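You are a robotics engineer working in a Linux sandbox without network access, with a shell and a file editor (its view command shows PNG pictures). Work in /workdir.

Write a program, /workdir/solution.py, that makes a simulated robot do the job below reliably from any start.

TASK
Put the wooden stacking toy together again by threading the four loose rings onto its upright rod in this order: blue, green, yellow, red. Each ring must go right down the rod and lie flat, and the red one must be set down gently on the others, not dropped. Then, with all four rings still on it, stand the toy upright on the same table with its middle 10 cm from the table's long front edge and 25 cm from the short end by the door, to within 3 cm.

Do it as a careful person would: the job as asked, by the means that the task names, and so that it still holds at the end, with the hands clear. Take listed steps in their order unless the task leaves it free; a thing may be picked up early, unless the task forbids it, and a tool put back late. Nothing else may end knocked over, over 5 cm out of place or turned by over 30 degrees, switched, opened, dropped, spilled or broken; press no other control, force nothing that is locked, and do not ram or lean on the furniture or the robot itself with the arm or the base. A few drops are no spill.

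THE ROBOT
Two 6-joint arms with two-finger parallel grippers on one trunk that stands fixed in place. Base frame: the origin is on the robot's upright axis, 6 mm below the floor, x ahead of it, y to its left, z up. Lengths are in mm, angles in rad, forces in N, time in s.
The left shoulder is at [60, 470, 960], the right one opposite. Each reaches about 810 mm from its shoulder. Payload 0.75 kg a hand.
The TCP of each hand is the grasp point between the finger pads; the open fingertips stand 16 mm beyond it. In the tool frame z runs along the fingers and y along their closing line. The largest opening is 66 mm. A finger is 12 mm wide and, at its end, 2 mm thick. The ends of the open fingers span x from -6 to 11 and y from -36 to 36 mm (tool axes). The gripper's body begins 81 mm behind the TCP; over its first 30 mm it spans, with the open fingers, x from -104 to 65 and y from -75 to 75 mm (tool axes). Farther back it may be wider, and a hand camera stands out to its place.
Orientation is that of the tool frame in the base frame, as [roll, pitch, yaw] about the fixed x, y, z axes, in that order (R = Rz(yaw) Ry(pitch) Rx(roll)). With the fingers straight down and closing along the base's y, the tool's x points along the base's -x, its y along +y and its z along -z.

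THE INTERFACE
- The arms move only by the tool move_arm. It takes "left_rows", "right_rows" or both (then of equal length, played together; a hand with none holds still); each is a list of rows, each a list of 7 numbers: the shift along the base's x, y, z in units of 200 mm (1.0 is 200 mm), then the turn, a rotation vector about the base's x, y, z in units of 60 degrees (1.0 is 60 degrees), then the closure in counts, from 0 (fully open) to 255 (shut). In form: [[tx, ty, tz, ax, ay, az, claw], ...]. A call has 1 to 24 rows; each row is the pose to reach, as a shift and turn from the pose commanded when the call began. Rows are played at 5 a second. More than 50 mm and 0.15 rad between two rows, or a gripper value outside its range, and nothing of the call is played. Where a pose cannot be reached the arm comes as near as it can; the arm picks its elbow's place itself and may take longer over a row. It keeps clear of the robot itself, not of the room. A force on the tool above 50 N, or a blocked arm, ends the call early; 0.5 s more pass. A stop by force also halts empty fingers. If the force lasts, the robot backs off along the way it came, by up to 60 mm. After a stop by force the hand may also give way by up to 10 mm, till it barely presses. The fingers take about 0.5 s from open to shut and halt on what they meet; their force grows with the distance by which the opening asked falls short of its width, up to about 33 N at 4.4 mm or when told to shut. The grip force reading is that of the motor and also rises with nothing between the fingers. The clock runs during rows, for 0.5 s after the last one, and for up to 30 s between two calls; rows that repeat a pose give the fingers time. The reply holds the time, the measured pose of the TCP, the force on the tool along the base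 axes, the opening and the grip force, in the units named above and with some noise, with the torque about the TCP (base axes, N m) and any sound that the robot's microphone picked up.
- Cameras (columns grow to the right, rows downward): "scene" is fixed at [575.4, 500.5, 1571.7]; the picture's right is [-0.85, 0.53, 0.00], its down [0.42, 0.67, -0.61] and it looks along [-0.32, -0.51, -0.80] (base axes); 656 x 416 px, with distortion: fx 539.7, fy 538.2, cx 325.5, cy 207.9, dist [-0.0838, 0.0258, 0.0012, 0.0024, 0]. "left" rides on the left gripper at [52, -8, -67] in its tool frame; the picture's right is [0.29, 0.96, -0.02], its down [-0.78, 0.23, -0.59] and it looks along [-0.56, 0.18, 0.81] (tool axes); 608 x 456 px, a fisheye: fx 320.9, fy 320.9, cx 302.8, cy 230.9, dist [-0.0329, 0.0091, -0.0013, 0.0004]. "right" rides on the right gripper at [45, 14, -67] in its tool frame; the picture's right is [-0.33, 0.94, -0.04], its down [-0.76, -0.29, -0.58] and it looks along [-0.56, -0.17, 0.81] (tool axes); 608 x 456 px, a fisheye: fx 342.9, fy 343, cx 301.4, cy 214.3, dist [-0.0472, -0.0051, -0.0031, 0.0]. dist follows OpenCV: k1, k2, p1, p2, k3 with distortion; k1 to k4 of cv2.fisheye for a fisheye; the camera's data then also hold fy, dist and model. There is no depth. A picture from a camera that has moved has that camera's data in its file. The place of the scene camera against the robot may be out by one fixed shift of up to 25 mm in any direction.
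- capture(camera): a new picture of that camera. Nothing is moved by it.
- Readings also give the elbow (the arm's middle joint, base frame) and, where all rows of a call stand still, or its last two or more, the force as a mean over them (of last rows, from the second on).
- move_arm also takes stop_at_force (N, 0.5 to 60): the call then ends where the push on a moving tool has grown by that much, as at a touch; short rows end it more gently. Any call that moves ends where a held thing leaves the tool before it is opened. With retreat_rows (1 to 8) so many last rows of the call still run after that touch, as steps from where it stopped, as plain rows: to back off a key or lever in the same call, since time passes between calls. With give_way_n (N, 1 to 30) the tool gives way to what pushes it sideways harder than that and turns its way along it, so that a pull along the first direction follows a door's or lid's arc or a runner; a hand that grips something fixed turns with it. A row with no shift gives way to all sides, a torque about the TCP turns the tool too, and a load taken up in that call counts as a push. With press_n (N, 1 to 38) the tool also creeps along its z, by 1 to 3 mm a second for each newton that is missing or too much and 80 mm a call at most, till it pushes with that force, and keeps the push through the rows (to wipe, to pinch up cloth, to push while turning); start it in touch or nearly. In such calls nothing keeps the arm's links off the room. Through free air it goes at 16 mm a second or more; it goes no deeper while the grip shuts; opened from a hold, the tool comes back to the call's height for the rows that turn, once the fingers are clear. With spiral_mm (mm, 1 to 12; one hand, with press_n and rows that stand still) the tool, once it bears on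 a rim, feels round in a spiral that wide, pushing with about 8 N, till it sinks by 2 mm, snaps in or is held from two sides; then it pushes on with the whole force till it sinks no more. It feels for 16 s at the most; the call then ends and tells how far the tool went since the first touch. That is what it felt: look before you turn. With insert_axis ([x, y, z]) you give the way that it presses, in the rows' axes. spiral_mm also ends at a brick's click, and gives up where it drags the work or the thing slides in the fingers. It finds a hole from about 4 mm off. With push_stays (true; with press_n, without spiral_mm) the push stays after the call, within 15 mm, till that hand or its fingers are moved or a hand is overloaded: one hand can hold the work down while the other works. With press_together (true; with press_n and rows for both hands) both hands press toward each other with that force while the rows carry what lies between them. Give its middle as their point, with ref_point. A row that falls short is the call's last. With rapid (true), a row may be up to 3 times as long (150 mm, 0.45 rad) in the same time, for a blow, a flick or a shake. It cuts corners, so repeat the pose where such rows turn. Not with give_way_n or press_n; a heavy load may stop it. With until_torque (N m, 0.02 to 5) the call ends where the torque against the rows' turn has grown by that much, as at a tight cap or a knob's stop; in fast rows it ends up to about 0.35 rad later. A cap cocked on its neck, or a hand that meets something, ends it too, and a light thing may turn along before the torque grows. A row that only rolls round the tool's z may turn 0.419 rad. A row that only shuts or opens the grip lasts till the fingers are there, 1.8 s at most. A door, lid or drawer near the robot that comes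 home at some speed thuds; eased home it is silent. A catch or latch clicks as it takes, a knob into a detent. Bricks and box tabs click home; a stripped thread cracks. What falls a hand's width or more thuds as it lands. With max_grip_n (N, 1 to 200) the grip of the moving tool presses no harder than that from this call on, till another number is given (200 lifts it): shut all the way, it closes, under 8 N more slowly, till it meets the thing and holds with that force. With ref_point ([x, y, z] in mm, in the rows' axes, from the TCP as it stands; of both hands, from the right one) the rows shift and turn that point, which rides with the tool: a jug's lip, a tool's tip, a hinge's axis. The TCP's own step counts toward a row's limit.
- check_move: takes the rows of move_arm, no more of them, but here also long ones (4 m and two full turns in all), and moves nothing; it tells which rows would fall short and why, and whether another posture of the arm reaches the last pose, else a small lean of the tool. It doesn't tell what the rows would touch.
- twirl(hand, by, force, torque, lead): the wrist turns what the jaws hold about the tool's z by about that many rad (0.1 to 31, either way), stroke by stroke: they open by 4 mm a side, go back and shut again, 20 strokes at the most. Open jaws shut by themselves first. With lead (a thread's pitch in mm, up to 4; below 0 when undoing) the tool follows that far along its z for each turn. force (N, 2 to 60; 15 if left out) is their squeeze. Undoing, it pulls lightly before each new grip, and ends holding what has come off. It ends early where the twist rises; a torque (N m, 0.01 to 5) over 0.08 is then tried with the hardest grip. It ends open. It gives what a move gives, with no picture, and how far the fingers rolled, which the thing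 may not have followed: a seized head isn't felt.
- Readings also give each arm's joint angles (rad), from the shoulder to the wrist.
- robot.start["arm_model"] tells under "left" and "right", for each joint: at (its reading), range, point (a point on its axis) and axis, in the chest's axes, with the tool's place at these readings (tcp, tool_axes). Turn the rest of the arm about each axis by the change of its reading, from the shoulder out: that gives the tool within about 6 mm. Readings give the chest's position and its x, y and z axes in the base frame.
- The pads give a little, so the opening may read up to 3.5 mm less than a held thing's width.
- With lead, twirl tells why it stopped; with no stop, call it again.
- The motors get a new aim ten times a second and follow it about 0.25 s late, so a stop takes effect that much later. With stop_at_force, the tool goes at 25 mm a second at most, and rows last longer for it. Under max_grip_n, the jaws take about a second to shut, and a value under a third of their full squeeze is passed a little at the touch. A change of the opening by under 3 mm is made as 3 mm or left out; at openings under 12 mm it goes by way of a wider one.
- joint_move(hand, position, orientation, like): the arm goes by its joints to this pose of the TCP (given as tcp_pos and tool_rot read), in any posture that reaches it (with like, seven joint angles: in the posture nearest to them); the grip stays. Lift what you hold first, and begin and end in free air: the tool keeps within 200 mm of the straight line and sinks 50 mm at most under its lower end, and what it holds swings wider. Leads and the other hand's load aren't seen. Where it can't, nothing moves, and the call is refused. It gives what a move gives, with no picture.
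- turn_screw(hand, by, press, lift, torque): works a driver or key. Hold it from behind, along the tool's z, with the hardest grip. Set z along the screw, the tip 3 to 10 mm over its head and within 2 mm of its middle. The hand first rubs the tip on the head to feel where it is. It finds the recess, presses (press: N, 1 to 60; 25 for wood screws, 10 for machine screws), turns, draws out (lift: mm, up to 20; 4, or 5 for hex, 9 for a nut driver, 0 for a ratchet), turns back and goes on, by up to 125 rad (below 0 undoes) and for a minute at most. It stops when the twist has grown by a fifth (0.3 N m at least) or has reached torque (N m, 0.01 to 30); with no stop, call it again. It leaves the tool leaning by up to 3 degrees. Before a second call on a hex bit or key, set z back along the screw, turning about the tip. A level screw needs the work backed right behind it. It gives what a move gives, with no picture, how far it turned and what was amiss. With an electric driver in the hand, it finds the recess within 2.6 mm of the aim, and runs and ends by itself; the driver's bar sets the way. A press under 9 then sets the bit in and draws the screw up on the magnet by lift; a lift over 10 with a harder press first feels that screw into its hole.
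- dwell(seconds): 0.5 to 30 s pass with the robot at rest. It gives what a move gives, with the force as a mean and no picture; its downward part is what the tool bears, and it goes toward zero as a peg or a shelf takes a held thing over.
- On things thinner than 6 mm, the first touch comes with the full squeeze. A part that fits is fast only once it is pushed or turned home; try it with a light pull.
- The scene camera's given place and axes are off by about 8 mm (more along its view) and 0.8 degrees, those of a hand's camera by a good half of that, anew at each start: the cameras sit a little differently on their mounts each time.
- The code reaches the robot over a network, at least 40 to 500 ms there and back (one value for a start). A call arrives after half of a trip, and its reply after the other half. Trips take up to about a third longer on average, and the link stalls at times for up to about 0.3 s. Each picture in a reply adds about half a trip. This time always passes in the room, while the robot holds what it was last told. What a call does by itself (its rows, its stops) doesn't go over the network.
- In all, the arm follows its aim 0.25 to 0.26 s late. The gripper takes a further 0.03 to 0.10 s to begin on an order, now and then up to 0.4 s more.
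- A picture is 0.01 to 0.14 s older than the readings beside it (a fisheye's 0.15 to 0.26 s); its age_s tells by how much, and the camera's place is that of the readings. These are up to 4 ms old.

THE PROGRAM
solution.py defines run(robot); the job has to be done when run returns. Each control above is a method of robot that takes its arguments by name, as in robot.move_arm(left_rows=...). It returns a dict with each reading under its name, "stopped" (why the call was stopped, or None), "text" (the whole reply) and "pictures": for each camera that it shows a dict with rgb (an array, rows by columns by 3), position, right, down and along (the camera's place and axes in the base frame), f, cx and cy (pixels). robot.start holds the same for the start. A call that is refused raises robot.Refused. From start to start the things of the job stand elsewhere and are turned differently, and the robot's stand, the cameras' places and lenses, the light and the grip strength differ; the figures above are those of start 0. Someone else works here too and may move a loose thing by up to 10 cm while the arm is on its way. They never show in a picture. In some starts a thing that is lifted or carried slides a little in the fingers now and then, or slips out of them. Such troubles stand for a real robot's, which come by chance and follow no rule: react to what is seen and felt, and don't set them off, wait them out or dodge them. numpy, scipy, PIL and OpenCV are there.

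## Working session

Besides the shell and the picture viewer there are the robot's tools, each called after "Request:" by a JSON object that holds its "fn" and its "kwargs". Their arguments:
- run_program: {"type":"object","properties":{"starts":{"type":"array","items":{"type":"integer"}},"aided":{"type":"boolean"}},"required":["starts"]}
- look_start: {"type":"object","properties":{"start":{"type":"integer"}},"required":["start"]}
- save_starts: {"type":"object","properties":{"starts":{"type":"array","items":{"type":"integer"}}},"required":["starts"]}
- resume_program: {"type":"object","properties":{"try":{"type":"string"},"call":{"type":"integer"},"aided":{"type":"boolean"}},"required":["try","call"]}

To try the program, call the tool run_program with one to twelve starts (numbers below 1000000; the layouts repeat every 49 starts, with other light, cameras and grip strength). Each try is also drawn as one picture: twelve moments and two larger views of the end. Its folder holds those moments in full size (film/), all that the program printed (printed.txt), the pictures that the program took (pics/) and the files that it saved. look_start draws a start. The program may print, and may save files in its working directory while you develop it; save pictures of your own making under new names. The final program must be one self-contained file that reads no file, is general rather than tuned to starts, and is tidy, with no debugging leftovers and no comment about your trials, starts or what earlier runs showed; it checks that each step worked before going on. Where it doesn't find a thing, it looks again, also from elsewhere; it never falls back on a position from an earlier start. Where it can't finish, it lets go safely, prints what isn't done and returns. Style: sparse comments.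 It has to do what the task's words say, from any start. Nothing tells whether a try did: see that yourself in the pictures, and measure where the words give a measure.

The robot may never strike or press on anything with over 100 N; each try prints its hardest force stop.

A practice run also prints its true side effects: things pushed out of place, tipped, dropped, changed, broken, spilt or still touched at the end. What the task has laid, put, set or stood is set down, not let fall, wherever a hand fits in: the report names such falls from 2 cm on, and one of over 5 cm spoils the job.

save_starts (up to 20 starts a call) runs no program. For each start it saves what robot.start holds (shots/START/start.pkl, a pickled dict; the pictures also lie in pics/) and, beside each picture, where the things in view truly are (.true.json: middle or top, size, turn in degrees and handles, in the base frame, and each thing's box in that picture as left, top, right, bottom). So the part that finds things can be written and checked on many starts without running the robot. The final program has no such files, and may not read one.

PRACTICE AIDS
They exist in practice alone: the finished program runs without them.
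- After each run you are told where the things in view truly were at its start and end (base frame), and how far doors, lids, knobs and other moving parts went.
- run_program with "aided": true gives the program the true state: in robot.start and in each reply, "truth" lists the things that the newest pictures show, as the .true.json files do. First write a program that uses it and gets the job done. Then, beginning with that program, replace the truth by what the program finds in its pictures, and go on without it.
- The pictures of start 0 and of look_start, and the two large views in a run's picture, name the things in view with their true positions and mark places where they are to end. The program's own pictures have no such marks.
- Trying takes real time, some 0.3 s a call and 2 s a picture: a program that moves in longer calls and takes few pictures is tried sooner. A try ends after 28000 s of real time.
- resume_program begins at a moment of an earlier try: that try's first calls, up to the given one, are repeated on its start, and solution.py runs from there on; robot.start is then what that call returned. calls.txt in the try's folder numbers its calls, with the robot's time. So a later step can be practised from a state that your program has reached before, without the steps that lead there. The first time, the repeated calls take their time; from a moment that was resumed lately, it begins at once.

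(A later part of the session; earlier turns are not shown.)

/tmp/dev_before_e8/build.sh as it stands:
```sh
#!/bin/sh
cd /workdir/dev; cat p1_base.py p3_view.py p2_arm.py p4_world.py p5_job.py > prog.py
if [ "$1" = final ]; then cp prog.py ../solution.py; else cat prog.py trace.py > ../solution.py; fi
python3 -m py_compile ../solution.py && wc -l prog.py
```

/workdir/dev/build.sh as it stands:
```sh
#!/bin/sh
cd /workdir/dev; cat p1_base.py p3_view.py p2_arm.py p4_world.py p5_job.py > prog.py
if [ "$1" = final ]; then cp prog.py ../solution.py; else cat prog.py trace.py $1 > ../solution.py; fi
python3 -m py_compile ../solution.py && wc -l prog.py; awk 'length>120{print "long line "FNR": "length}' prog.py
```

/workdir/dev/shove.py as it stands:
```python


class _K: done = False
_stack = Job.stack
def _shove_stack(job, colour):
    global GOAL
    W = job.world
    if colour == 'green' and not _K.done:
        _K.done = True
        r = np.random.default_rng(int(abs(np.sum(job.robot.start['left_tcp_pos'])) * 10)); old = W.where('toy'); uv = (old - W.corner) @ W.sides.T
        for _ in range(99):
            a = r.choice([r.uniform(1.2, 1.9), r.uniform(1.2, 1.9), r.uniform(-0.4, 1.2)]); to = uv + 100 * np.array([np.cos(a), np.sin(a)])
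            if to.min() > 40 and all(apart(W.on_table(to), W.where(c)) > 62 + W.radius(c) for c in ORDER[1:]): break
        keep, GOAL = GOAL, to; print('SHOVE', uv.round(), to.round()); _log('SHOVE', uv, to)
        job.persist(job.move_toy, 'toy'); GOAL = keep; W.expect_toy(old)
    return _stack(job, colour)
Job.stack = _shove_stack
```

```bash
cd /workdir/dev && sed -i 's/W.expect_toy(old)/job.expect_toy(old)/' shove.py && ./build.sh shove.py && cat p1_base.py p2_arm.py
```

```text
1421 prog.py
"""Thread the four rings onto the stacking toy, then stand the toy at its place on the table."""
import copy
import itertools
import time

import cv2
import numpy as np
from scipy.spatial.transform import Rotation

ORDER = ("blue", "green", "yellow", "red")
GOAL = np.array([250.0, 100.0])  # from the short end, from the front edge
UP = np.array([0.0, 0.0, 1.0])

# Proportions of the toy in mm; its actual size is measured.
RADIUS = {"blue": 51.7, "green": 45.3, "yellow": 39.5, "red": 27.5, "toy": 55.2}
THICK, RIM, HOLE, HOLE_RIM = 21.0, 8.2, 13.1, 2.5
BASE_LOW, BASE_TOP, BASE_RIM = 7.0, 12.5, 2.5
ROD, ROD_TOP, ROD_RIM = 9.4, 131.3, 5.0
WEIGHT = {"blue": 0.1, "green": 0.08, "yellow": 0.06, "red": 0.03, "toy": 0.45}  # kg, roughly

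TIP = np.array([3.0, 0.0, 16.8])  # middle of the fingertips in the tool frame
JOINTS = [0, 1, 3, 4, 5, 6]
OPEN = 66.0
REACH = 592.0  # of the wrist, from the shoulder
DECK_FRONT, DECK_TOP = 195.0, 835.0  # the robot's own deck


class Trouble(Exception):
    """A step did not work out."""


class Unseen(Trouble):
    """A thing is not where it was thought to be."""


class Lost(Exception):
    """The job cannot be finished."""


def title(name):
    return name if name == "toy" else f"{name} ring"


def unit(v):
    return v / (np.linalg.norm(v, axis=-1, keepdims=True) + 1e-12)


def turn(rotvec):
    return cv2.Rodrigues(np.asarray(rotvec, float))[0]


def rotvec_of(R):
    return Rotation.from_matrix(R).as_rotvec()


def heading(angle):
    return np.stack([np.cos(angle), np.sin(angle), np.zeros_like(angle, float)], -1)


def bearing(v):
    return np.arctan2(v[1], v[0])


def apart(a, b):
    return np.linalg.norm((np.asarray(a) - b)[..., :2], axis=-1)


def at_height(p, z):
    return np.array([p[0], p[1], z])


def around(n):
    return heading(np.linspace(0, 2 * np.pi, n, endpoint=False))


def disc(centre, radius, step):
    t = np.arange(-(radius // step), radius // step + 1) * step
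    grid = np.stack(np.meshgrid(t, t, [0.0]), -1).reshape(-1, 3)
    return centre + grid[apart(grid, 0) <= radius]


def levelled(R, up):
    """R after the least turn that makes its own direction up point upward."""
    axis = np.cross(R @ up, UP)
    return turn(unit(axis) * angle_between(R @ up, UP)) @ R


def angle_between(a, b):
    return np.arctan2(np.linalg.norm(np.cross(a, b)), a @ b)


def between(start, end, step, swing):
    """Evenly spaced poses after start, up to end, at most step mm and swing rad apart."""
    shift, rotvec = end[0] - start[0], rotvec_of(end[1] @ start[1].T)
    n = int(max(np.linalg.norm(shift) / step, np.linalg.norm(rotvec) / swing)) + 1
    return [(start[0] + shift * k / n, turn(rotvec * k / n) @ start[1]) for k in range(1, n + 1)]


def pointing(azimuth, tilt):
    """Tool axes with the fingers down, swung by tilt toward the azimuth, closing across it."""
    d = heading(azimuth)
    z = d * np.sin(tilt) - UP * np.cos(tilt)
    x = -d * np.cos(tilt) - UP * np.sin(tilt)
    return np.column_stack([x, np.cross(z, x), z])


class Arm:
    """One arm. Poses are true ones: the readings plus the joint offsets found by the cameras."""

    def __init__(self, robot, side):
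        self.robot, self.side = robot, side
        model = robot.start["arm_model"][side]
        chest = np.round(robot.start["chest position"])
        self.zero = np.array(model["at"])[JOINTS]
        self.limits = np.array(model["range"])[JOINTS]
        self.points = np.array(model["point"])[JOINTS] + chest
        self.axes = unit(np.array(model["axis"])[JOINTS])
        self.tcp = np.array(model["tcp"]) + chest
        self.tool = Rotation.from_matrix(np.array(model["tool_axes"]).T).as_matrix()
        self.shoulder = self.points[1]
        self.hand_length = np.linalg.norm(self.tcp - self.points[4])
        self.calibrated = False
        self.errors = np.zeros(9)  # joint offsets, then the camera's turn about the fingertips
        self.offsets = self.errors[:6]
        self.sense = np.zeros(6)
        self.trim = np.zeros((2, 6))
        self.grip = None
        self.claw = 0.0
        self.synced = False
        self.read(robot.start)
        self.command = p, R = self.pose
        camera = View(robot.start["pictures"][side])
        self.told_mount = self.camera_at, self.camera_axes = (camera.p - p) @ R, R.T @ camera.R

    def read(self, reply):
        R = Rotation.from_euler("xyz", reply[f"{self.side}_tool_rot"]).as_matrix()
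        self.q = self.ik(reply[f"{self.side}_tcp_pos"], R, np.array(reply[f"{self.side}_joint angles"])[JOINTS])
        self.width = reply[f"{self.side}_gripper_width"]

    @property
    def pose(self):
        return self.fk(self.q + self.offsets)[:2]

    def fk(self, q):
        R, t, points, axes = np.eye(3), np.zeros(3), [], []
        for point, axis, angle in zip(self.points, self.axes, q - self.zero):
            points.append(R @ point + t)
            axes.append(R @ axis)
            R = R @ turn(axis * angle)
            t = points[-1] - R @ point
        return R @ self.tcp + t, R @ self.tool, np.array(points), np.array(axes)

    def ik(self, p, R, q):
        q = np.array(q, float)
        for _ in range(60):
            at, axes_now, points, axes = self.fk(q)
            error = np.r_[p - at, 200 * rotvec_of(R @ axes_now.T)]
            if np.abs(error).max() < 0.01:
                break
            J = np.vstack([np.cross(axes, at - points).T, 200 * axes.T])
            step = np.linalg.solve(J.T @ J + 4 * np.eye(6), J.T @ error)
            q += step * min(1.0, 0.25 / np.abs(step).max())
            q[2] = max(q[2], 0.1)
        return q

    def lag(self, q):
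        """How far each joint rests from its command: sag under gravity, and friction."""
        p, R, points, axes = self.fk(q)
        load = WEIGHT[self.grip.name] if self.grip else 0.0
        masses = [(points[2], 0.8, 1), (points[4], 0.5, 2), (p - 100 * R[:, 2], 0.8, 4), (p, load, 4)]
        torque = sum(-9.81e-3 * kg * np.cross(axes, at - points)[:, 2] * (np.arange(6) <= last)
                     for at, kg, last in masses)
        sag = torque * [0, 3.1, 1.8, 5.8, 6.5, 0]
        friction = np.array([3.2, 2.5 * abs(torque[1]), 7.5, 3.3, 4.8, 3.9])
        return (sag - self.sense * friction) / 1000 + self.trim[(self.sense > 0) * 1, np.arange(6)]

    def within_reach(self, p, R):
        """p, drawn in toward the shoulder if the arm is too short for it."""
        wrist = p - self.hand_length * R[:, 2] - self.shoulder
        excess = apart(wrist, 0) - np.sqrt(max(REACH ** 2 - wrist[2] ** 2, 0))
        return p - heading(bearing(wrist)) * max(excess, 0)

    def reaches(self, p, R):
        if apart(self.within_reach(p, R), p) > 0.1:
            return False
        q = self.ik(p, R, self.zero)
        margin = 0.035 + np.abs(self.offsets)
        inside = (q > self.limits[:, 0] + margin) & (q < self.limits[:, 1] - margin)
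        return inside.all() and q[4] > 0.3 and np.linalg.norm(self.fk(q)[0] - p) < 1

    def azimuth(self, p, R):
        """The hand's azimuth, counted so that it never passes the wrist's end stop."""
        ahead = bearing(p - self.shoulder)
        return ahead + bearing(turn(-ahead * UP) @ np.cross(R[:, 1], UP))

    def command_for(self, q):
        return self.fk(q - self.offsets - self.lag(q))[:2]

    def sync(self):
        """Give the arm a known command where it stands, since rows count from the last command."""
        p, R = self.command_for(self.q + self.offsets)
        try:
            reply = self.robot.joint_move(hand=self.side, position=p.tolist(), like=np.insert(self.q, 2, 0).tolist(),
                                          orientation=Rotation.from_matrix(R).as_euler("xyz").tolist())
        except self.robot.Refused:
            return
        self.read(reply)
        self.command, self.synced = (p, R), not reply["stopped"]

    def play(self, waypoints):
        poses = []
        for before, after in zip([self.command] + waypoints, waypoints):
            poses += between(before, after, 48.0, 0.145)
        for i in range(0, len(poses), 24):
            (p0, R0), part = self.command, poses[i:i + 24]
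            rows = [np.r_[(p - p0) / 200, rotvec_of(R @ R0.T) * 3 / np.pi, self.claw].tolist() for p, R in part]
            try:
                reply = self.robot.move_arm(**{f"{self.side}_rows": rows})
            except self.robot.Refused as refusal:
                self.synced = False
                raise Trouble(f"a move was refused ({refusal})")
            self.read(reply)
            self.command = part[-1]
            if reply["stopped"] or "out of reach" in reply["text"]:
                self.command, self.synced = self.fk(self.q)[:2], False
                raise Trouble(f"the {self.side} arm stopped short ({reply['stopped'] or 'out of reach'})")

    def go(self, p, R, step=35.0, free=True):
        """Move in a straight line, by step mm a row. Moves through free air also teach the joints' lag."""
        if not self.synced:
            self.sync()
        turning = self.azimuth(p, R) - self.azimuth(*self.pose)
        if abs(turning) > 2.5:
            self.go((self.pose[0] + p) / 2, turn(turning / 2 * UP) @ self.pose[1], step, free)
        path, commands = [self.q + self.offsets], []
        for pose in between(self.pose, (p, R), step, 0.11):
            path.append(self.ik(*pose, path[-1]))
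            change = path[-1] - path[-2]
            self.sense = np.where(np.abs(change) > 7e-4, np.sign(change), self.sense)
            commands += [self.command_for(q) for q in path[len(commands):]]
        self.play(commands + commands[-1:])
        if free:
            error = self.q + self.offsets - path[-1]
            telling = (np.abs(self.q + self.offsets - path[0]) > 0.002) | (error * self.sense < 0)
            self.trim[(self.sense > 0) * 1, np.arange(6)] += 0.35 * np.clip(error, -0.006, 0.006) * telling
            np.clip(self.trim, -0.02, 0.02, out=self.trim)

    def settle(self, p, R, step=5.0):
        for _ in range(3):
            self.go(p, R, step)
            if np.linalg.norm((self.pose[0] - p) * [1, 1, 0.5]) < 1.6:
                break

    def open_to(self, width):
        self.claw = np.clip(255 * (1 - width / OPEN), 0, 255)
        self.play([self.command] * 3)

    def mount(self):
        R = turn(self.errors[6:])
        return TIP + R @ (self.camera_at - TIP), R @ self.camera_axes

    def hull(self, width):
        """Points on the fingers, the gripper's body and the camera, in the tool frame."""
        fingers = [finger_corners(back, width + 22 * (back > 45), side)
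                   for back in range(0, 81, 10) for side in (-1, 1)]
        body = list(itertools.product(np.linspace(-104, 65, 9), np.linspace(-75, 75, 8), (-81, -115)))
        camera = np.array(list(itertools.product((-23, 0, 23), (-23, 0, 23), (-26, 2))))
        return np.vstack([*fingers, body, self.camera_at + camera @ self.camera_axes.T])

    def capture(self):
        time.sleep(0.5)
        view = View(self.robot.capture(camera=self.side)["pictures"][self.side])
        R = view.R @ self.told_mount[1].T
        view.arm, view.width = self, self.width
        view.q = self.q = self.ik(view.p - R @ self.told_mount[0], R, self.q)
        self.place(view)
        return view

    def place(self, view):
        """Set a picture's pose; gives its derivative by the arm's errors."""
        p, R, points, axes = self.fk(view.q + self.offsets)
        at, camera = self.mount()
        view.tool = p, R
        view.p, view.R = p + R @ at, R @ camera
        points, axes = np.vstack([points, [p + R @ TIP] * 3]), np.vstack([axes, R.T])
        return np.vstack([np.cross(axes, view.p - points).T, axes.T])

    def find_fingers(self, views):
        """Correct the camera's place on the hand by where it sees the fingers."""
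        still = copy.copy(views[0])
        still.rgb = np.mean([view.rgb for view in views], 0)
        still.p, still.R = self.mount()
        points, normals = finger_outline(still.width, still.p)
        across = np.arange(-12, 12.1, 1.0)
        shifts = np.stack(np.meshgrid(across, across, 2 * across), -1).reshape(-1, 3) @ still.R.T
        score = still.contrast("finger", shifts[:, None] + points, normals, 1.0).mean(1)
        fingers = still.fit(lambda eye: finger_outline(still.width, eye), shifts[score.argmax()], np.eye(3), 1.0,
                            [5, 5, 5, 1e-4, 1e-4, 1e-4], "finger", first=1.5)
        self.calibrated = fingers.matched > 0.7
        if self.calibrated:
            self.camera_at = self.camera_at - fingers.foot
```

Request:
{"fn": "run_program", "kwargs": {"starts": [1,4,9,13,41,38], "aided": true}}

```text
start 1: the program ran to its end; ended at 359 s after 204 calls; force stops 0; side effects: none; picture: runs/033_start1/film.png
truly, at the start (base frame, mm): blue ring middle [384.0, 90.0, 763.0], turned 135.0 degrees; stacking rings middle [282.0, 187.0, 821.0], turned -145.0 degrees; green ring middle [456.0, 9.0, 763.0], turned 135.0 degrees; yellow ring middle [572.0, -66.0, 763.0], turned -33.0 degrees; red ring middle [509.0, 118.0, 763.0], turned -21.0 degrees; press table top [1047.0, -148.0, 752.0], turned -45.0 degrees; heat press platen middle [714.0, 318.0, 1030.0], turned to 49.9 degrees (shut 0.0, open 50.0); heat press middle [715.0, 284.0, 834.0], turned -45.0 degrees; dial middle [673.0, 564.0, 801.0], turned to 0.0 degrees (shut 0.0, open 355.0); press timer middle [673.0, 564.0, 770.0], turned -77.0 degrees
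truly, at the end (base frame, mm): blue ring middle [455.0, 77.0, 776.0], turned 139.0 degrees; stacking rings middle [453.0, 76.0, 821.0], turned -138.0 degrees; green ring middle [455.0, 76.0, 798.0], turned 140.0 degrees; yellow ring middle [454.0, 76.0, 820.0], turned -16.0 degrees; red ring middle [455.0, 75.0, 842.0], turned -27.0 degrees; press table top [1047.0, -148.0, 752.0], turned -45.0 degrees
truly, parts that move: heat press platen turns from 0 (shut) to 50 (open) degrees: 49.9 at the start, 49.9 to 49.9 on the way, 49.9 at the end; dial turns from 0 (shut) to 355 (open) degrees: 0 at the start, 0 to 0 on the way, 0 at the end; heat press power switch turns from 0 (shut) to 48 (open) degrees: -0 at the start, -0 to -0 on the way, -0 at the end; mug press left jaw slides from 0 (shut) to 9 (open) mm: 0 at the start, 0 to 0 on the way, 0 at the end
SHOVE [46. 57.] [ 74. 153.]
Done: all four rings are on the toy, and it stands at its place.

start 4: the program ran to its end; ended at 354 s after 206 calls; force stops 0; side effects: none; picture: runs/033_start4/film.png
truly, at the start (base frame, mm): blue ring middle [422.0, 90.0, 751.0], turned 135.0 degrees; stacking rings middle [349.0, 191.0, 807.0], turned 146.0 degrees; green ring middle [492.0, 13.0, 751.0], turned 135.0 degrees; yellow ring middle [589.0, -84.0, 751.0], turned 50.0 degrees; red ring middle [520.0, 128.0, 751.0], turned 47.0 degrees; press table top [1061.0, -128.0, 741.0], turned -45.0 degrees; heat press platen middle [738.0, 315.0, 1009.0], turned to 49.9 degrees (shut 0.0, open 50.0); heat press middle [740.0, 283.0, 819.0], turned -45.0 degrees
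truly, at the end (base frame, mm): blue ring middle [501.0, 72.0, 764.0], turned 134.0 degrees; stacking rings middle [501.0, 71.0, 807.0], turned 139.0 degrees; green ring middle [501.0, 68.0, 785.0], turned 133.0 degrees; yellow ring middle [499.0, 69.0, 806.0], turned 63.0 degrees; red ring middle [503.0, 68.0, 827.0], turned 26.0 degrees; press table top [1061.0, -128.0, 741.0], turned -45.0 degrees
truly, parts that move: heat press platen turns from 0 (shut) to 50 (open) degrees: 49.9 at the start, 49.9 to 49.9 on the way, 49.9 at the end; heat press power switch turns from 0 (shut) to 48 (open) degrees: -0 at the start, -0 to -0 on the way, -0 at the end; dial turns from 0 (shut) to 355 (open) degrees: 0 at the start, 0 to 0 on the way, 0 at the end; mug press left jaw slides from 0 (shut) to 8 (open) mm: 0 at the start, 0 to 0 on the way, 0 at the end
SHOVE [61. 84.] [ 59. 184.]
Done: all four rings are on the toy, and it stands at its place.

start 9: the program ran to its end; ended at 391 s after 207 calls; force stops 0; side effects: none; picture: runs/033_start9/film.png
truly, at the start (base frame, mm): blue ring middle [363.0, -196.0, 776.0], turned 95.0 degrees; stacking rings middle [372.0, -45.0, 835.0], turned -97.0 degrees; green ring middle [367.0, -307.0, 776.0], turned 95.0 degrees; yellow ring middle [428.0, -427.0, 776.0], turned 135.0 degrees; red ring middle [479.0, -258.0, 776.0], turned 110.0 degrees; press table top [736.0, -818.0, 765.0], turned -85.0 degrees; heat press power switch middle [591.0, -418.0, 848.0], turned to -0.0 degrees (shut 0.0, open 48.0); taped coaster middle [428.0, -598.0, 767.0], turned 96.0 degrees
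truly, at the end (base frame, mm): blue ring middle [406.0, -247.0, 790.0], turned 86.0 degrees; stacking rings middle [406.0, -246.0, 835.0], turned -115.0 degrees; green ring middle [406.0, -245.0, 812.0], turned 102.0 degrees; yellow ring middle [404.0, -247.0, 834.0], turned 164.0 degrees; red ring middle [405.0, -245.0, 856.0], turned 116.0 degrees; taped coaster middle [428.0, -598.0, 767.0], turned 96.0 degrees; heat press power switch middle [591.0, -418.0, 848.0], turned to -0.0 degrees (shut 0.0, open 48.0)
truly, parts that move: heat press power switch turns from 0 (shut) to 48 (open) degrees: -0 at the start, -0 to -0 on the way, -0 at the end; heat press platen turns from 0 (shut) to 50 (open) degrees: 49.9 at the start, 49.9 to 49.9 on the way, 49.9 at the end
SHOVE [45. 84.] [145.  85.]
Trying again: the rod was not seen.
Done: all four rings are on the toy, and it stands at its place.

start 13: the program ran to its end; ended at 338 s after 197 calls; force stops 0; side effects: none; picture: runs/033_start13/film.png
truly, at the start (base frame, mm): blue ring middle [442.0, 54.0, 770.0], turned 130.0 degrees; stacking rings middle [380.0, 184.0, 827.0], turned 123.0 degrees; green ring middle [507.0, -31.0, 770.0], turned 130.0 degrees; yellow ring middle [574.0, -98.0, 770.0], turned 114.0 degrees; red ring middle [577.0, 76.0, 770.0], turned 62.0 degrees; press table top [1078.0, -233.0, 759.0], turned -50.0 degrees
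truly, at the end (base frame, mm): blue ring middle [512.0, 31.0, 783.0], turned 132.0 degrees; stacking rings middle [513.0, 33.0, 827.0], turned 120.0 degrees; green ring middle [514.0, 34.0, 805.0], turned 137.0 degrees; yellow ring middle [514.0, 31.0, 826.0], turned 136.0 degrees; red ring middle [516.0, 32.0, 848.0], turned 56.0 degrees; press table top [1078.0, -233.0, 759.0], turned -50.0 degrees
truly, parts that move: heat press platen turns from 0 (shut) to 50 (open) degrees: 49.9 at the start, 49.9 to 49.9 on the way, 49.9 at the end; heat press power switch turns from 0 (shut) to 48 (open) degrees: -0 at the start, -0 to -0 on the way, -0 at the end
SHOVE [47. 99.] [ 53. 199.]
Done: all four rings are on the toy, and it stands at its place.

start 41: the program ran to its end; ended at 300 s after 175 calls; force stops 0; side effects: none; picture: runs/033_start41/film.png
truly, at the start (base frame, mm): blue ring middle [392.0, -212.0, 749.0], turned 90.0 degrees; stacking rings middle [409.0, -82.0, 806.0], turned 102.0 degrees; green ring middle [388.0, -320.0, 749.0], turned 90.0 degrees; yellow ring middle [423.0, -429.0, 749.0], turned -101.0 degrees; red ring middle [505.0, -265.0, 749.0], turned -113.0 degrees; heat press power switch middle [595.0, -445.0, 818.0], turned to -0.0 degrees (shut 0.0, open 48.0); taped coaster middle [441.0, -548.0, 740.0], turned 109.0 degrees; wrapped mug middle [441.0, -688.0, 786.0], turned -134.0 degrees
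truly, at the end (base frame, mm): blue ring middle [430.0, -274.0, 762.0], turned 77.0 degrees; stacking rings middle [431.0, -275.0, 806.0], turned 80.0 degrees; green ring middle [432.0, -275.0, 784.0], turned 95.0 degrees; yellow ring middle [433.0, -276.0, 805.0], turned -81.0 degrees; red ring middle [433.0, -275.0, 827.0], turned -114.0 degrees; taped coaster middle [441.0, -548.0, 740.0], turned 109.0 degrees; heat press power switch middle [595.0, -445.0, 818.0], turned to -0.0 degrees (shut 0.0, open 48.0); wrapped mug middle [441.0, -688.0, 786.0], turned -134.0 degrees
truly, parts that move: heat press power switch turns from 0 (shut) to 48 (open) degrees: -0 at the start, -0 to -0 on the way, -0 at the end; heat press platen turns from 0 (shut) to 50 (open) degrees: 49.9 at the start, 49.9 to 49.9 on the way, 49.9 at the end; mug press left jaw slides from 0 (shut) to 8 (open) mm: 0 at the start, 0 to 0 on the way, 0 at the end
SHOVE [57. 77.] [ 61. 177.]
Done: all four rings are on the toy, and it stands at its place.

start 38: the program ran to its end; ended at 436 s after 208 calls; force stops 0; side effects: none; picture: runs/033_start38/film.png
truly, at the start (base frame, mm): blue ring middle [460.0, -1.0, 778.0], turned 140.0 degrees; stacking rings middle [381.0, 95.0, 836.0], turned 140.0 degrees; green ring middle [540.0, -75.0, 778.0], turned 140.0 degrees; yellow ring middle [623.0, -154.0, 778.0], turned 51.0 degrees; red ring middle [565.0, 50.0, 778.0], turned 40.0 degrees; press table top [1149.0, -177.0, 767.0], turned -40.0 degrees
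truly, at the end (base frame, mm): blue ring middle [527.0, -12.0, 791.0], turned 141.0 degrees; stacking rings middle [528.0, -10.0, 836.0], turned 142.0 degrees; green ring middle [530.0, -11.0, 813.0], turned 148.0 degrees; yellow ring middle [529.0, -11.0, 835.0], turned 80.0 degrees; red ring middle [530.0, -9.0, 857.0], turned 34.0 degrees; press table top [1149.0, -177.0, 767.0], turned -40.0 degrees
truly, parts that move: heat press platen turns from 0 (shut) to 50 (open) degrees: 49.9 at the start, 49.9 to 49.9 on the way, 49.9 at the end; heat press power switch turns from 0 (shut) to 48 (open) degrees: -0 at the start, -0 to -0 on the way, -0 at the end
SHOVE [70. 83.] [ 58. 182.]
Trying again: the green ring has moved.
Done: all four rings are on the toy, and it stands at its place.
```

```bash
cd /workdir/dev && ./build.sh final && cat p3_view.py
```

```text
1421 prog.py
def facing(points, along, eye, outward):
    """Normals of an edge as seen from the eye."""
    n = unit(np.cross(along, points - eye))
    return n * np.sign((n * outward).sum(-1, keepdims=True))


def drum_outline(eye, radius, rim, low, high, spokes):
    """Silhouette (points, normals) of an upright cylinder with rounded rims."""
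    hub = spokes * (radius - rim)
    out = ((eye - hub) * spokes).sum(-1, keepdims=True)
    hub = hub + UP * np.where(out > rim, low + rim, high - rim)
    rise = (eye - hub)[..., 2:]
    slope = np.arctan2(rise, out) - np.arccos(np.minimum(rim / np.hypot(out, rise), 1))
    normals = spokes * np.cos(slope) + UP * np.sin(slope)
    return hub + rim * normals, normals


def ring_outline(colour, eye, n=48):
    """Outer silhouette and the hole's rim, without the far side of that where it is seen at a slant."""
    spokes = around(n // 3)
    hub = spokes * (HOLE + HOLE_RIM) + UP * (THICK - HOLE_RIM)
    elevation = np.arctan2(eye[2] - hub[:, 2], ((eye - hub) * spokes).sum(-1))
    slope = np.minimum(elevation + np.pi / 2, np.pi)[:, None]
    hole = hub + HOLE_RIM * (spokes * np.cos(slope) + UP * np.sin(slope))
    inward = facing(hole, np.cross(UP, spokes), eye, -spokes)
    points, normals = drum_outline(eye, RADIUS[colour], RIM, 0, THICK, around(n))
    return np.vstack([points, hole[elevation < 2.4]]), np.vstack([normals, inward[elevation < 2.4]])


def toy_outline(rings, eye):
    """Silhouette of the free part of the rod and, while it is bare, of the base; eye may be many places."""
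    eye = eye[..., None, :]
    toward = np.arctan2(eye[..., 1], eye[..., 0])
    half = np.arccos(np.minimum(ROD / (apart(eye, 0) + 1e-6), 1))
    far = heading(toward + np.pi + (np.pi - half - 0.2) * np.linspace(-1, 1, 12))
    parts = [drum_outline(eye, ROD, ROD_RIM, ROD_TOP - 2 * ROD_RIM, ROD_TOP, far)]
    heights = np.linspace(BASE_TOP + rings * THICK + 5, ROD_TOP - 4, 12)[:, None]
    for side in (heading(toward - half), heading(toward + half)):
        parts.append((ROD * side + UP * heights, side + 0 * heights))
    if not rings:
        parts.append(drum_outline(eye, RADIUS["toy"], BASE_RIM, BASE_LOW, BASE_TOP, around(36)))
    return [np.concatenate(part, -2) for part in zip(*parts)]


def finger_corners(back, width, side):
    """Corners of a finger's section, that far behind its tip, in the tool frame."""
    return np.array([[x, side * (width / 2 + y), TIP[2] - back]
                     for x in (-1.95 - 0.353 * back, 7.92 + 0.204 * back)
                     for y in (0.096 * back, 1.87 + 0.424 * back)])


def finger_outline(width, eye):
    points, normals = [], []
    for side in (-1, 1):
        tip, root = finger_corners(0, width, side), finger_corners(28, width, side)
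        middle = (tip.mean(0) + root.mean(0)) / 2
        for a, b, n in ((tip[0], root[0], 10), (tip[0], tip[2], 5), (tip[3], root[3], 10)):
            points.append(a + (b - a) * np.linspace(0.12, 0.88, n)[:, None])
            normals.append(facing(points[-1], b - a, eye, points[-1] - middle))
    return np.vstack(points), np.vstack(normals)


def tint(rgb, colour):
    """How strongly pixels show a colour, whatever their brightness."""
    r, g, b = np.moveaxis(rgb, -1, 0)
    bright = np.maximum(np.maximum(r, g), b) + 25
    if colour == "finger":
        return -0.3 * np.log(bright)
    if colour == "blue":
        return np.maximum(np.minimum(b - r, 3 * (b - g)), 0) / bright
    if colour == "green":
        return np.maximum(np.minimum(g - r, 2 * (g - b)), 0) / bright
    if colour == "yellow":
        return np.maximum(np.minimum(r, g) - b - 0.5 * np.abs(r - g), 0) / bright
    return np.maximum(r - g - 0.5 * np.maximum(g - b, 0), 0) / bright


def glaring(rgb):
    return rgb[..., :2].min(-1) > 238


def sample(image, uv):
    flat = uv.reshape(-1, 2).astype(np.float32)
    padded = np.resize(flat, (len(flat) // 1000 + 1, 1000, 2))
    values = cv2.remap(image, padded, None, cv2.INTER_LINEAR)
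    return values.reshape(-1, *image.shape[2:])[:len(flat)].reshape(uv.shape[:-1] + image.shape[2:])


class View:
    """One picture with its lens and its pose p, R."""

    def __init__(self, picture):
        self.rgb = cv2.GaussianBlur(np.asarray(picture["rgb"], np.float32), (0, 0), 0.7)
        axes = np.column_stack([picture["right"], picture["down"], picture["along"]])
        self.p, self.R = np.array(picture["position"], float), Rotation.from_matrix(axes).as_matrix()
        self.f = np.array([picture["f"], picture.get("fy", picture["f"])])
        self.centre = np.array([picture["cx"], picture["cy"]])
        self.dist = np.r_[picture.get("dist", []), np.zeros(5)]
        self.fisheye = picture.get("model") == "fisheye"
        self.clear = np.zeros(self.rgb.shape[:2], np.uint8)
        self.clear[4:-4, 4:-4] = 1
        if self.fisheye:
            black = cv2.erode((self.rgb.max(-1) < 6).astype(np.uint8), np.ones((5, 5)))
            self.clear[cv2.dilate(black, np.ones((17, 17))) > 0] = 0
        self.arm = self.q = self.width = self.tool = None
        self.marks = {}  # thing: its sighting

    def pixels(self, points):
        x, y, z = np.moveaxis(((points - self.p) @ self.R).astype(np.float32), -1, 0)
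        k = self.dist.astype(np.float32)
        if self.fisheye:
            r = np.hypot(x, y) + 1e-6
            t = np.minimum(np.arctan2(r, z), 1.45)
            gain = t * (1 + t * t * (k[0] + t * t * (k[1] + t * t * (k[2] + t * t * k[3])))) / r
            u, v = x * gain, y * gain
        else:
            x, y = x / np.maximum(z, 1), y / np.maximum(z, 1)
            r2 = np.minimum(x * x + y * y, 1.2)
            gain = 1 + r2 * (k[0] + r2 * (k[1] + r2 * k[4]))
            u = x * gain + 2 * k[2] * x * y + k[3] * (r2 + 2 * x * x)
            v = y * gain + k[2] * (r2 + 2 * y * y) + 2 * k[3] * x * y
        return np.clip(np.stack([u, v], -1) * self.f + self.centre, -3000, 3000)

    def cover(self, points):
        hull = cv2.convexHull(self.pixels(points).astype(np.int32))
        cv2.fillConvexPoly(self.clear, hull, 0)
        cv2.polylines(self.clear, [hull], True, 0, 7)

    def cover_fingers(self):
        p, R = self.tool
        for side in (-1, 1):
            tip, waist, knuckle, root = (finger_corners(back, self.width, side) for back in (0, 40, 50, 80))
            bulge = [0, 11 * side, 0]
            for part in ([tip, waist], [waist, knuckle + bulge, root, root + bulge]):
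                self.cover(p + np.vstack(part) @ R.T)

    def shows(self, points, solids=()):
        """Which points are in the open: not behind a finger or an upright (foot, radius, height) cylinder."""
        seen = sample(self.clear, self.pixels(points)) > 0
        ray = self.p - points
        for foot, radius, height in solids:
            last = np.clip((foot[2] + height - points[..., 2]) / ray[..., 2], 0, 1)
            t = ((foot - points) * ray)[..., :2].sum(-1) / ((ray[..., :2] ** 2).sum(-1) + 1e-9)
            seen &= (apart(points + ray * np.clip(t, 0, last)[..., None], foot) > radius) | (last == 0)
        return seen

    def contrast(self, colour, points, normals, margin):
        field = tint(self.rgb, colour)
        inner, outer = (sample(field, self.pixels(points + s * margin * normals)) for s in (-1, 1))
        return np.clip((inner - outer) / 0.14, -0.5, 1)

    def alignment(self, points, normals, blur):
        """From 1 where the picture has an edge along the outline to -1 where it has one across."""
        smooth = cv2.GaussianBlur(self.rgb, (0, 0), 0.7)
        gx, gy = (cv2.Sobel(smooth, -1, *d, scale=0.125) for d in ((1, 0), (0, 1)))
        xx, yy, xy = (cv2.GaussianBlur(g.sum(-1), (0, 0), blur) for g in (gx * gx, gy * gy, gx * gy))
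        field = np.dstack([xx - yy, 2 * xy]) / (xx + yy + 6)[..., None]
        uv = self.pixels(points)
        u, v = np.moveaxis(unit(self.pixels(points + normals) - uv), -1, 0)
        return (sample(field, uv) * np.stack([u * u - v * v, 2 * u * v], -1)).sum(-1)

    def edges(self, points, normals, span, colour=None):
        """Seek the edge within span pixels of each point; gives its plane through the camera, and which were found."""
        steps = np.arange(-span, span + 0.01, 0.5)
        rays = unit(points - self.p)

        def strip(offset):
            bent = rays[:, None] + normals[:, None] * (steps + offset)[..., None] / self.f[0]
            return sample(self.rgb, self.pixels(self.p + 500 * bent))

        power = np.linalg.norm(strip(0.5) - strip(-0.5), axis=-1)
        if colour:
            gloss = 1.5 + 2 * self.f[0] / np.linalg.norm(points - self.p, axis=1, keepdims=True)
            inner, outer = (np.max([tint(strip(offset), colour) for offset in offsets], 0)
                            for offsets in ((-2, -gloss, -1.6 * gloss), (2, 1 + gloss / 2)))
            power *= np.clip(4 * (inner - outer), 0.3 * glaring(strip(-gloss)), 1)
        best = np.clip(power.argmax(1), 1, power.shape[1] - 2)
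        a, b, c = (power[np.arange(len(best)), best + k] for k in (-1, 0, 1))
        shift = steps[best] + 0.25 * np.clip((a - c) / (a - 2 * b + c - 1e-6), -1, 1)
        hits = unit(rays + normals * shift[:, None] / self.f[0])
        planes = unit(normals - hits * (hits * normals).sum(-1, keepdims=True)) @ self.R * self.f[0]
        return planes, (b > 2.5) & (b >= a) & (b >= c)

    def misfit(self, points, planes):
        """Pixels from the points to their edges, and the gradient of that by the points."""
        rays = points - self.p
        slope = planes @ self.R.T / np.linalg.norm(rays, axis=1, keepdims=True)
        return (slope * rays).sum(1), slope

    def fit(self, outline, foot, axes, scale, slack, colour=None, solids=(), first=5.0):
        """Fit a thing's pose to its edges. Slack is how far its place (mm) and axes (rad) may be off."""
        change = np.zeros(6)
        per_mm = self.f[0] / np.linalg.norm(foot - self.p)
        for span in np.round(1.5 + per_mm * np.geomspace(first, 0.6, 5)):
            R = turn(change[3:]) @ axes
            local, normals = outline((self.p - foot - change[:3]) @ R / scale)
            points = foot + change[:3] + local * scale @ R.T
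            seen = self.shows(points, solids)
            planes, found = self.edges(points, normals @ R.T, span, colour)
            local, planes = local[seen & found], planes[seen & found]
            for _ in range(4):
                spokes = local * scale @ (turn(change[3:]) @ axes).T
                error, slope = self.misfit(foot + change[:3] + spokes, planes)
                J = np.hstack([slope, np.cross(spokes, slope)])
                weighted = J.T / (1 + (3 * error / span) ** 2)
                prior = np.diag(1 / np.square(slack))
                change -= np.linalg.solve(weighted @ J + prior, weighted @ error + prior @ change)
        good = np.abs(error) < 0.9 + 0.35 * per_mm
        washed_out = seen & ~found & glaring(sample(self.rgb, self.pixels(points)))
        return Sighting(foot + change[:3], turn(change[3:]) @ axes, local[good], planes[good],
                        seen.mean(), good.sum() / max(seen.sum() - 0.6 * washed_out.sum(), 1))


class Sighting:
    """A fitted pose with the edges that support it, the part of the outline in view and the part of that matched."""

    def __init__(self, foot, axes, local, planes, seen, matched):
        self.foot, self.axes, self.local, self.planes = foot, axes, local, planes
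        self.seen, self.matched = seen, matched
        self.usable = seen > 0.25 and matched > 0.55
        self.clear = seen > 0.45 and matched > 0.7


def best_of(sightings):
    return max((s for s in sightings if s.usable), key=lambda s: s.seen * s.matched ** 2, default=None)
```

```bash
cd /workdir/dev && cat p4_world.py; grep -n -i -E "truth|open\(|pickle|imwrite|save|debug|start [0-9]|trial" ../solution.py; python3 -m pyflakes ../solution.py 2>&1 | head
```

```text
class Thing:
    """A ring or the toy, for as long as it rests in one place, level mm above the table."""

    def __init__(self, name, at, level=0.0):
        self.name, self.xy, self.level = name, np.array(at[:2], float), level


class World:
    """Where everything is. All pictures of the hand cameras are fitted together with the arms' errors."""

    ARM_SPREAD = np.radians([1.0, 1.5, 1.5, 3.0, 2.0, 2.0, 0.5, 0.5, 0.3])
    USUAL_SHAPE, SHAPE_SPREAD = np.array([745.0, 1.02, 0.0]), np.array([40.0, 0.04, 0.004])
    VIEW_SPREAD = np.array([0.4, 0.4, 0.4, 0.002, 0.002, 0.002, 0.4])  # place, turn, edge bias in pixels

    def __init__(self, arms):
        self.arms = arms
        self.shape = self.USUAL_SHAPE.copy()  # the table's height, the toy's size and its stretch in height
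        self.things = {}
        self.stacked = 0
        self.views = []
        self.corner = self.sides = None

    @property
    def scale(self):
        return self.shape[1] + self.shape[2] * UP

    @property
    def top_ring(self):
        return ORDER[self.stacked - 1] if self.stacked else None

    def height(self, level):
        return self.shape[0] + level * self.scale[2]

    def radius(self, name):
        return RADIUS[name] * self.scale[0]

    def foot(self, thing):
        return at_height(thing.xy, self.height(thing.level))

    def where(self, name):
        return self.foot(self.things[name])

    def level(self, name):
        return BASE_TOP + THICK * ORDER.index(name) if name in ORDER[:self.stacked] else 0.0

    def times_seen(self, name):
        return sum(self.things.get(name) in view.marks for view in self.views)

    def on_table(self, uv):
        return at_height(self.corner, self.height(0)) + np.asarray(uv) @ self.sides

    def depth(self, points):
        """How far points lie behind the table's front edge; zero until that is known."""
        return 0 * points[..., 0] if self.corner is None else (points - self.corner) @ self.sides[1]

    def solids(self, but=None):
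        """Everything known as upright cylinders: foot, radius, height."""
        parts = [(name, RADIUS[name], THICK) for name in ORDER[self.stacked:]]
        parts += [("toy", RADIUS["toy"], BASE_TOP), ("toy", ROD, ROD_TOP)]
        parts += [("toy", RADIUS[name], self.level(name) + THICK) for name in ORDER[:self.stacked] if name != but]
        return [(self.where(name), radius * self.scale[0], top * self.scale[2])
                for name, radius, top in parts if name != but and name in self.things]

    def adjust(self, rounds):
        """Least squares over all sightings; gives the covariance and each thing's columns in it."""
        things = list(dict.fromkeys(thing for view in self.views for thing in view.marks))
        columns = {thing: [21 + 2 * i, 22 + 2 * i] for i, thing in enumerate(things)}
        spread = np.r_[self.ARM_SPREAD, self.ARM_SPREAD, self.SHAPE_SPREAD, np.full(2 * len(things), 300.0)]
        for _ in range(rounds):
            H = np.diag(spread ** -2.0)
            g = np.zeros(len(H))
            g[:21] = H[:21, :21] @ np.r_[self.arms[0].errors, self.arms[1].errors, self.shape - self.USUAL_SHAPE]
            for view in self.views:
                first = 9 * self.arms.index(view.arm)
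                used = np.r_[first:first + 9, 18:21, np.ravel([columns[thing] for thing in view.marks])]
                block = self.equations(view)
                H[np.ix_(used, used)] += block[:-1, :-1]
                g[used] += block[:-1, -1]
            step = np.linalg.solve(H, g)
            self.arms[0].errors -= step[:9]
            self.arms[1].errors -= step[9:18]
            self.shape -= step[18:21]
            for thing in things:
                thing.xy -= step[columns[thing]]
        for view in self.views:
            view.arm.place(view)
        return np.linalg.inv(H), columns

    def equations(self, view):
        """One picture's normal equations, with its own small errors eliminated."""
        by_arm, rows = view.arm.place(view), []
        for i, (thing, mark) in enumerate(view.marks.items()):
            points = self.foot(thing) + mark.local * self.scale
            error, slope = view.misfit(points, mark.planes)
            by_camera = -np.hstack([slope, np.cross(points - view.p, slope)])
            by_scale = slope * (mark.local + thing.level * UP)
            by_things = np.kron(np.eye(len(view.marks))[i], slope[:, :2])
            noise = 0.7 + 0.4 * np.linalg.norm(slope, axis=1, keepdims=True)
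            rows.append(np.column_stack([by_camera, np.ones(len(error)), by_camera @ by_arm, slope[:, 2],
                                         by_scale.sum(1), by_scale[:, 2], by_things, error]) / noise)
        N = np.vstack(rows).T @ np.vstack(rows)
        return N[7:, 7:] - N[7:, :7] @ np.linalg.solve(N[:7, :7] + np.diag(self.VIEW_SPREAD ** -2.0), N[:7, 7:])

    def record(self, view, sightings):
        """Enter a picture's sightings. One that disagrees with the last counts, if clear, as a thing moved."""
        if view in self.views:
            self.views.remove(view)
        view.marks = {Thing(name, mark.foot, self.level(name)): mark for name, mark in sightings.items() if mark}
        if not view.marks:
            return set()
        self.views.append(view)
        covariance, columns = self.adjust(2)
        known = [new for new in view.marks if self.things.get(new.name) in columns]

        def merit(group):
            D = np.zeros((2 * len(group), len(covariance)))
            for i, new in enumerate(group):
                D[[2 * i, 2 * i + 1], columns[new]] = 1
                D[[2 * i, 2 * i + 1], columns[self.things[new.name]]] = -1
            gap = np.ravel([new.xy - self.things[new.name].xy for new in group])
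            return 14 * len(group) - gap @ np.linalg.solve(D @ covariance @ D.T + 0.1 * np.eye(len(gap)), gap)

        unmoved = max((group for n in range(len(known) + 1) for group in itertools.combinations(known, n)), key=merit)
        view.marks = {self.things[new.name] if new in unmoved else new: mark
                      for new, mark in view.marks.items() if new in unmoved or mark.clear}
        self.things.update({thing.name: thing for thing in view.marks})
        if not view.marks:
            self.views.pop()
        self.adjust(2)
        return {thing.name for thing in view.marks}

    def observe(self, view, doubt=2.0):
        """Find the known things in a hand camera's picture; gives the names of those seen."""
        view.arm.place(view)
        view.cover_fingers()
        grip, seen = view.arm.grip, set()
        if grip and grip.name != "toy" and self.sight_held(view, grip):
            seen.add(grip.name)
        sightings = {colour: self.sight_ring(view, colour, doubt)
                     for colour in ORDER[max(self.stacked - 1, 0):] if colour in self.things}
        if "toy" in self.things:
            sightings["toy"] = self.sight_toy(view, sightings.get(self.top_ring))
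        seen |= self.record(view, sightings)
        if self.top_ring in seen and apart(self.where("toy"), self.where(self.top_ring)) > 5:
            self.things["toy"] = Thing("toy", self.where(self.top_ring))
            seen.discard("toy")
        return seen

    def seek_ring(self, view, colour, grid, margin):
        """Where on the grid a ring's colour stands out best, and how well."""
        points, normals = ring_outline(colour, view.p - grid.mean(0), 24)
        points = grid[:, None] + points * self.scale
        seen = view.shows(points)
        score = (view.contrast(colour, points, normals, margin) * seen).sum(1) / (seen.sum(1) + 8)
        return grid[score.argmax()], score.max()

    def sight_ring(self, view, colour, doubt):
        """A ring at or near its last place; doubt is how far its height may be off."""
        slack = [10 + doubt, 10 + doubt, doubt, 0.001 * doubt, 0.001 * doubt, 0.001]
        marks = []
        for reach in (6, 135):
            foot, score = self.seek_ring(view, colour, disc(self.where(colour), reach, 3.0), 4.0)
            if score > 0.15:
                marks.append(view.fit(lambda eye: ring_outline(colour, eye), foot, np.eye(3), self.scale, slack,
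                                      colour, self.solids(but=colour)))
        return best_of(marks)

    def sight_askew(self, view, colour):
        """The mouth of a ring's hole if it is seen to lean on something or lie on it."""
        foot = self.seek_ring(view, colour, disc(self.where(colour) + THICK / 2 * UP, 135, 3.0), 6.0)[0]
        mark = best_of(view.fit(lambda eye: ring_outline(colour, eye), foot, turn(0.3 * axis), self.scale,
                                [20, 20, 20, 0.3, 0.3, 0.001], colour, first=9.0) for axis in around(4))
        if mark and mark.clear:
            lean, rise = angle_between(mark.axes[:, 2], UP), mark.foot[2] - self.height(0)
            if lean < 0.65 and rise > (3 if lean > 0.1 else 9):
                return mark.foot + THICK * mark.axes[:, 2]
        return None

    def sight_held(self, view, grip):
        """Measure how a ring sits in the fingers, and mask it out."""
        p, R = view.tool
        outline = lambda eye: ring_outline(grip.name, eye)
        last, mark = (grip.foot, grip.axes), None
        for (foot, axes), first in ((last, 3.5), (grip.meant, 1.5), (grip.meant, 4.0), (last, 7.0), (last, 13.0)):
            new = view.fit(outline, p + R @ foot, R @ axes, self.scale, [5, 5, 5, 0.1, 0.1, 0.001], grip.name,
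                           self.solids(), first)
            if new.usable and (not mark or new.matched > mark.matched + 0.08):
                mark = new
        grip.unseen = 0 if mark else grip.unseen + 1
        if mark:
            grip.foot, grip.axes = (mark.foot - p) @ R, R.T @ mark.axes
        foot, axes = p + R @ grip.foot, R @ grip.axes
        view.cover(foot + outline((view.p - foot) @ axes)[0] * self.scale @ axes.T)
        return mark

    def hangs(self, view, grip):
        """Whether a ring is still at the opened fingers, wedged on the one in its hole."""
        view.cover_fingers()
        p, R = view.tool
        foot = p + R @ (grip.foot + [0, grip.side * (view.width - grip.width) / 2, 0])
        mark = view.fit(lambda eye: ring_outline(grip.name, eye), foot, R @ grip.axes, self.scale,
                        [4, 4, 4, 0.1, 0.1, 0.001], grip.name, first=4.0)
        return mark.usable and np.linalg.norm(mark.foot - foot) < 8

    def seek_toy(self, views, near, reach):
        """Where in these pictures the toy's outline fits best, and how well."""
        for step, blur in ((4.0, 2.0), (1.0, 0.8))[reach < 8:]:
            grid = disc(at_height(near, self.height(0)), reach, step)
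            total = count = 0
            for view in views:
                points, normals = toy_outline(self.stacked, view.p - grid)
                points = grid[:, None] + points * self.scale
                seen = view.shows(points)
                total += (view.alignment(points, normals, blur) * seen).sum(1)
                count += seen.sum(1) + 10
            score = total / count
            for foot, radius, _ in self.solids(but="toy"):
                score[apart(grid, foot) < radius + 30] = -1
            near, reach = grid[score.argmax()], 6
        return near, score.max()

    def sight_toy(self, view, top_ring):
        near = top_ring.foot if top_ring else self.where("toy")
        marks = []
        for reach in (4,) if self.stacked else (4, 135):
            foot, score = self.seek_toy([view], near, reach)
            if score > 0.25:
                marks.append(view.fit(lambda eye: toy_outline(self.stacked, eye), foot, np.eye(3), self.scale,
                                      [3, 3, 1, 0.003, 0.003, 0.001], None, self.solids(but="toy"), 2.0))
        return best_of(mark for mark in marks if mark.seen > 0.6 or apart(mark.foot, near) < 12)

    def toy_shows(self, view):
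        """Whether what shows of the toy's rim past a held ring agrees with its known place."""
        name = self.top_ring or "toy"
        foot = self.where(name)
        profile = (RIM, 0, THICK) if self.stacked else (BASE_RIM, BASE_LOW, BASE_TOP)
        points, normals = drum_outline(view.p - foot, RADIUS[name], *profile, around(120))
        points = foot + points * self.scale
        seen = view.shows(points)
        score = np.max([view.alignment(points + depth * normals, normals, 1.5) for depth in (-1.5, 0, 1.5)], 0)
        return seen.sum() < 6 or score[seen].mean() > 0.4

    def find_corner(self):
        """Fit the table's front edge and the short end beside the toy to the pictures; tells whether both stand out.

        From beyond an edge the table's side shows as well, so pictures from above the table count most.
        """
        toy = self.where("toy")
        yaws, gaps = np.radians(np.arange(-125.0, -10.0)), np.arange(10.0, 280.0, 2.5)
        along, inward = heading(yaws)[:, None, None], heading(yaws + np.pi / 2)[:, None, None]
        scores = []
        for way, across, length in ((along, inward, 380), (inward, along, 200)):
            points = toy - across * gaps[:, None, None] + way * np.linspace(0, length, 20)[:, None]
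            total, count = 0, 10
            for view in self.views:
                weight = view.shows(points) * np.where(((view.p - points) * across).sum(-1) > -15, 1, 0.2)
                inner, outer = (sample(view.rgb, view.pixels(points + 2.5 * s * across)) for s in (1, -1))
                step = np.linalg.norm(inner - outer, axis=-1)
                total += (weight * step / (step + 25)).sum(-1)
                count += weight.sum(-1)
            scores.append(total / count)
        best = (scores[0].max(1) + scores[1].max(1)).argmax()
        if min(score[best].max() for score in scores) < 0.3:
            return False
        self.sides = heading(yaws[best] + np.array([0, np.pi / 2]))
        self.corner = toy - gaps[[scores[1][best].argmax(), scores[0][best].argmax()]] @ self.sides
        return True
python3.13: No module named pyflakes
```

```bash
cd /workdir && cmp solution.py dev/prog.py && cp solution.py dev/prog_034.py && md5sum solution.py; cat dev/goal.py; cat dev/lib.py
```

```text
a255a313b46ef166a31ef22f27db104c  solution.py
# goal.py start:x,y ... : distance of the toy from the goal (u, v)
from common import *
import sys
for a in sys.argv[1:]:
    s,xy=a.split(':'); T=load(int(s)%49)[1]
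    if 'press table' not in T: print(s,'no table'); continue
    c,u,v,z=table_frame(T); p=np.array(eval(xy))-c; k=25*T['press table']['size'][0]/1545
    e=np.array([p@u+k-250,p@v+k-100]); print(s,np.round(e),round(np.hypot(*e)),end='; ')
print()
from common import *
from mont import mont
import sys
exec(''.join(open('/workdir/dev/'+f).read() for f in ('p1_base.py','p3_view.py','p2_arm.py','p4_world.py')))
np.set_printoptions(precision=2,suppress=True,linewidth=220)
class Replay:
    def __init__(s,C): s.C=C; s.start=C[0][2]; s.i=0
    def capture(s,camera): return s.C[s.i][2]
def views_of(run):
    C=calls(run); rb=Replay(C); arms=[Arm(rb,'left'),Arm(rb,'right')]; V=[]
    for i,(n,kw,d) in enumerate(C):
        if 'left_tcp_pos' in d:
            for a in arms: a.read(d)
        elif n=='capture' and kw['camera']!='scene':
            rb.i=i; v=arms[kw['camera']=='right'].capture(); v.i=i; v.truth={t['name']:t for t in d.get('truth',[])}; V.append(v)
    return C,arms,V
def draw(W,v,extra=()):
    im=cv2.resize(v.rgb[...,::-1].astype(np.uint8),None,fx=2,fy=2,interpolation=cv2.INTER_CUBIC).copy()
    cs,_=cv2.findContours(v.clear.copy(),cv2.RETR_LIST,cv2.CHAIN_APPROX_SIMPLE); cv2.drawContours(im,[c*2 for c in cs],-1,(255,0,255),1)
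    for t,m in v.marks.items():
        for u in v.pixels(W.foot(t)+m.local*W.scale): cv2.circle(im,tuple(np.round(u*2+.5).astype(int).tolist()),2,(0,0,0) if t.name!='toy' else (255,0,0),-1)
    for P in extra:
        for u in v.pixels(P): cv2.circle(im,tuple(np.round(u*2+.5).astype(int).tolist()),2,(0,0,255),-1)
    cv2.putText(im,str(getattr(v,'i','')),(8,40),0,1.3,(0,255,0),3)
    return im
exec(open('/workdir/dev/p5_job.py').read())
def getcall(run,i):
    n,kw,d=pickle.load(open(f'/workdir/runs/{run}/call_{i:03d}.pkl','rb'))
    for p in d['pictures'].values(): p['rgb']=cv2.imdecode(p['rgb'],1)
    return d
def snaps(run): return sorted(int(f[-7:-4]) for f in glob.glob(f'/workdir/runs/{run}/snap_*.pkl'))
_st={}
def snap(run,i):
    if run not in _st:
        class Rb: start=getcall(run,0)
        _st.clear(); _st[run]=[Arm(Rb,'left'),Arm(Rb,'right')]
    arms=_st[run]; s=pickle.load(open(f'/workdir/runs/{run}/snap_{i:03d}.pkl','rb')); d=getcall(run,i)
    W=World(arms); W.shape=s['shape']; W.stacked=s['stacked']; W.things={n:Thing(n,*t) for n,t in s['things'].items()}
    A=arms[s['side']=='right']; A.errors[:]=s['errors']; A.camera_at=s['at']; A.grip=None
    if s['grip']: A.grip=Grip.__new__(Grip); A.grip.__dict__.update({'unseen':0,**s['grip']})
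    v=View(d['pictures'][A.side]); v.arm,v.q,v.width,v.i=A,s['q'],s['width'],f'{run[9:]}:{i}'; A.place(v)
    v.truth={t['name'].replace('stacking rings','toy').replace(' ring',''):t for t in d.get('truth') or []}
    return W,v
```

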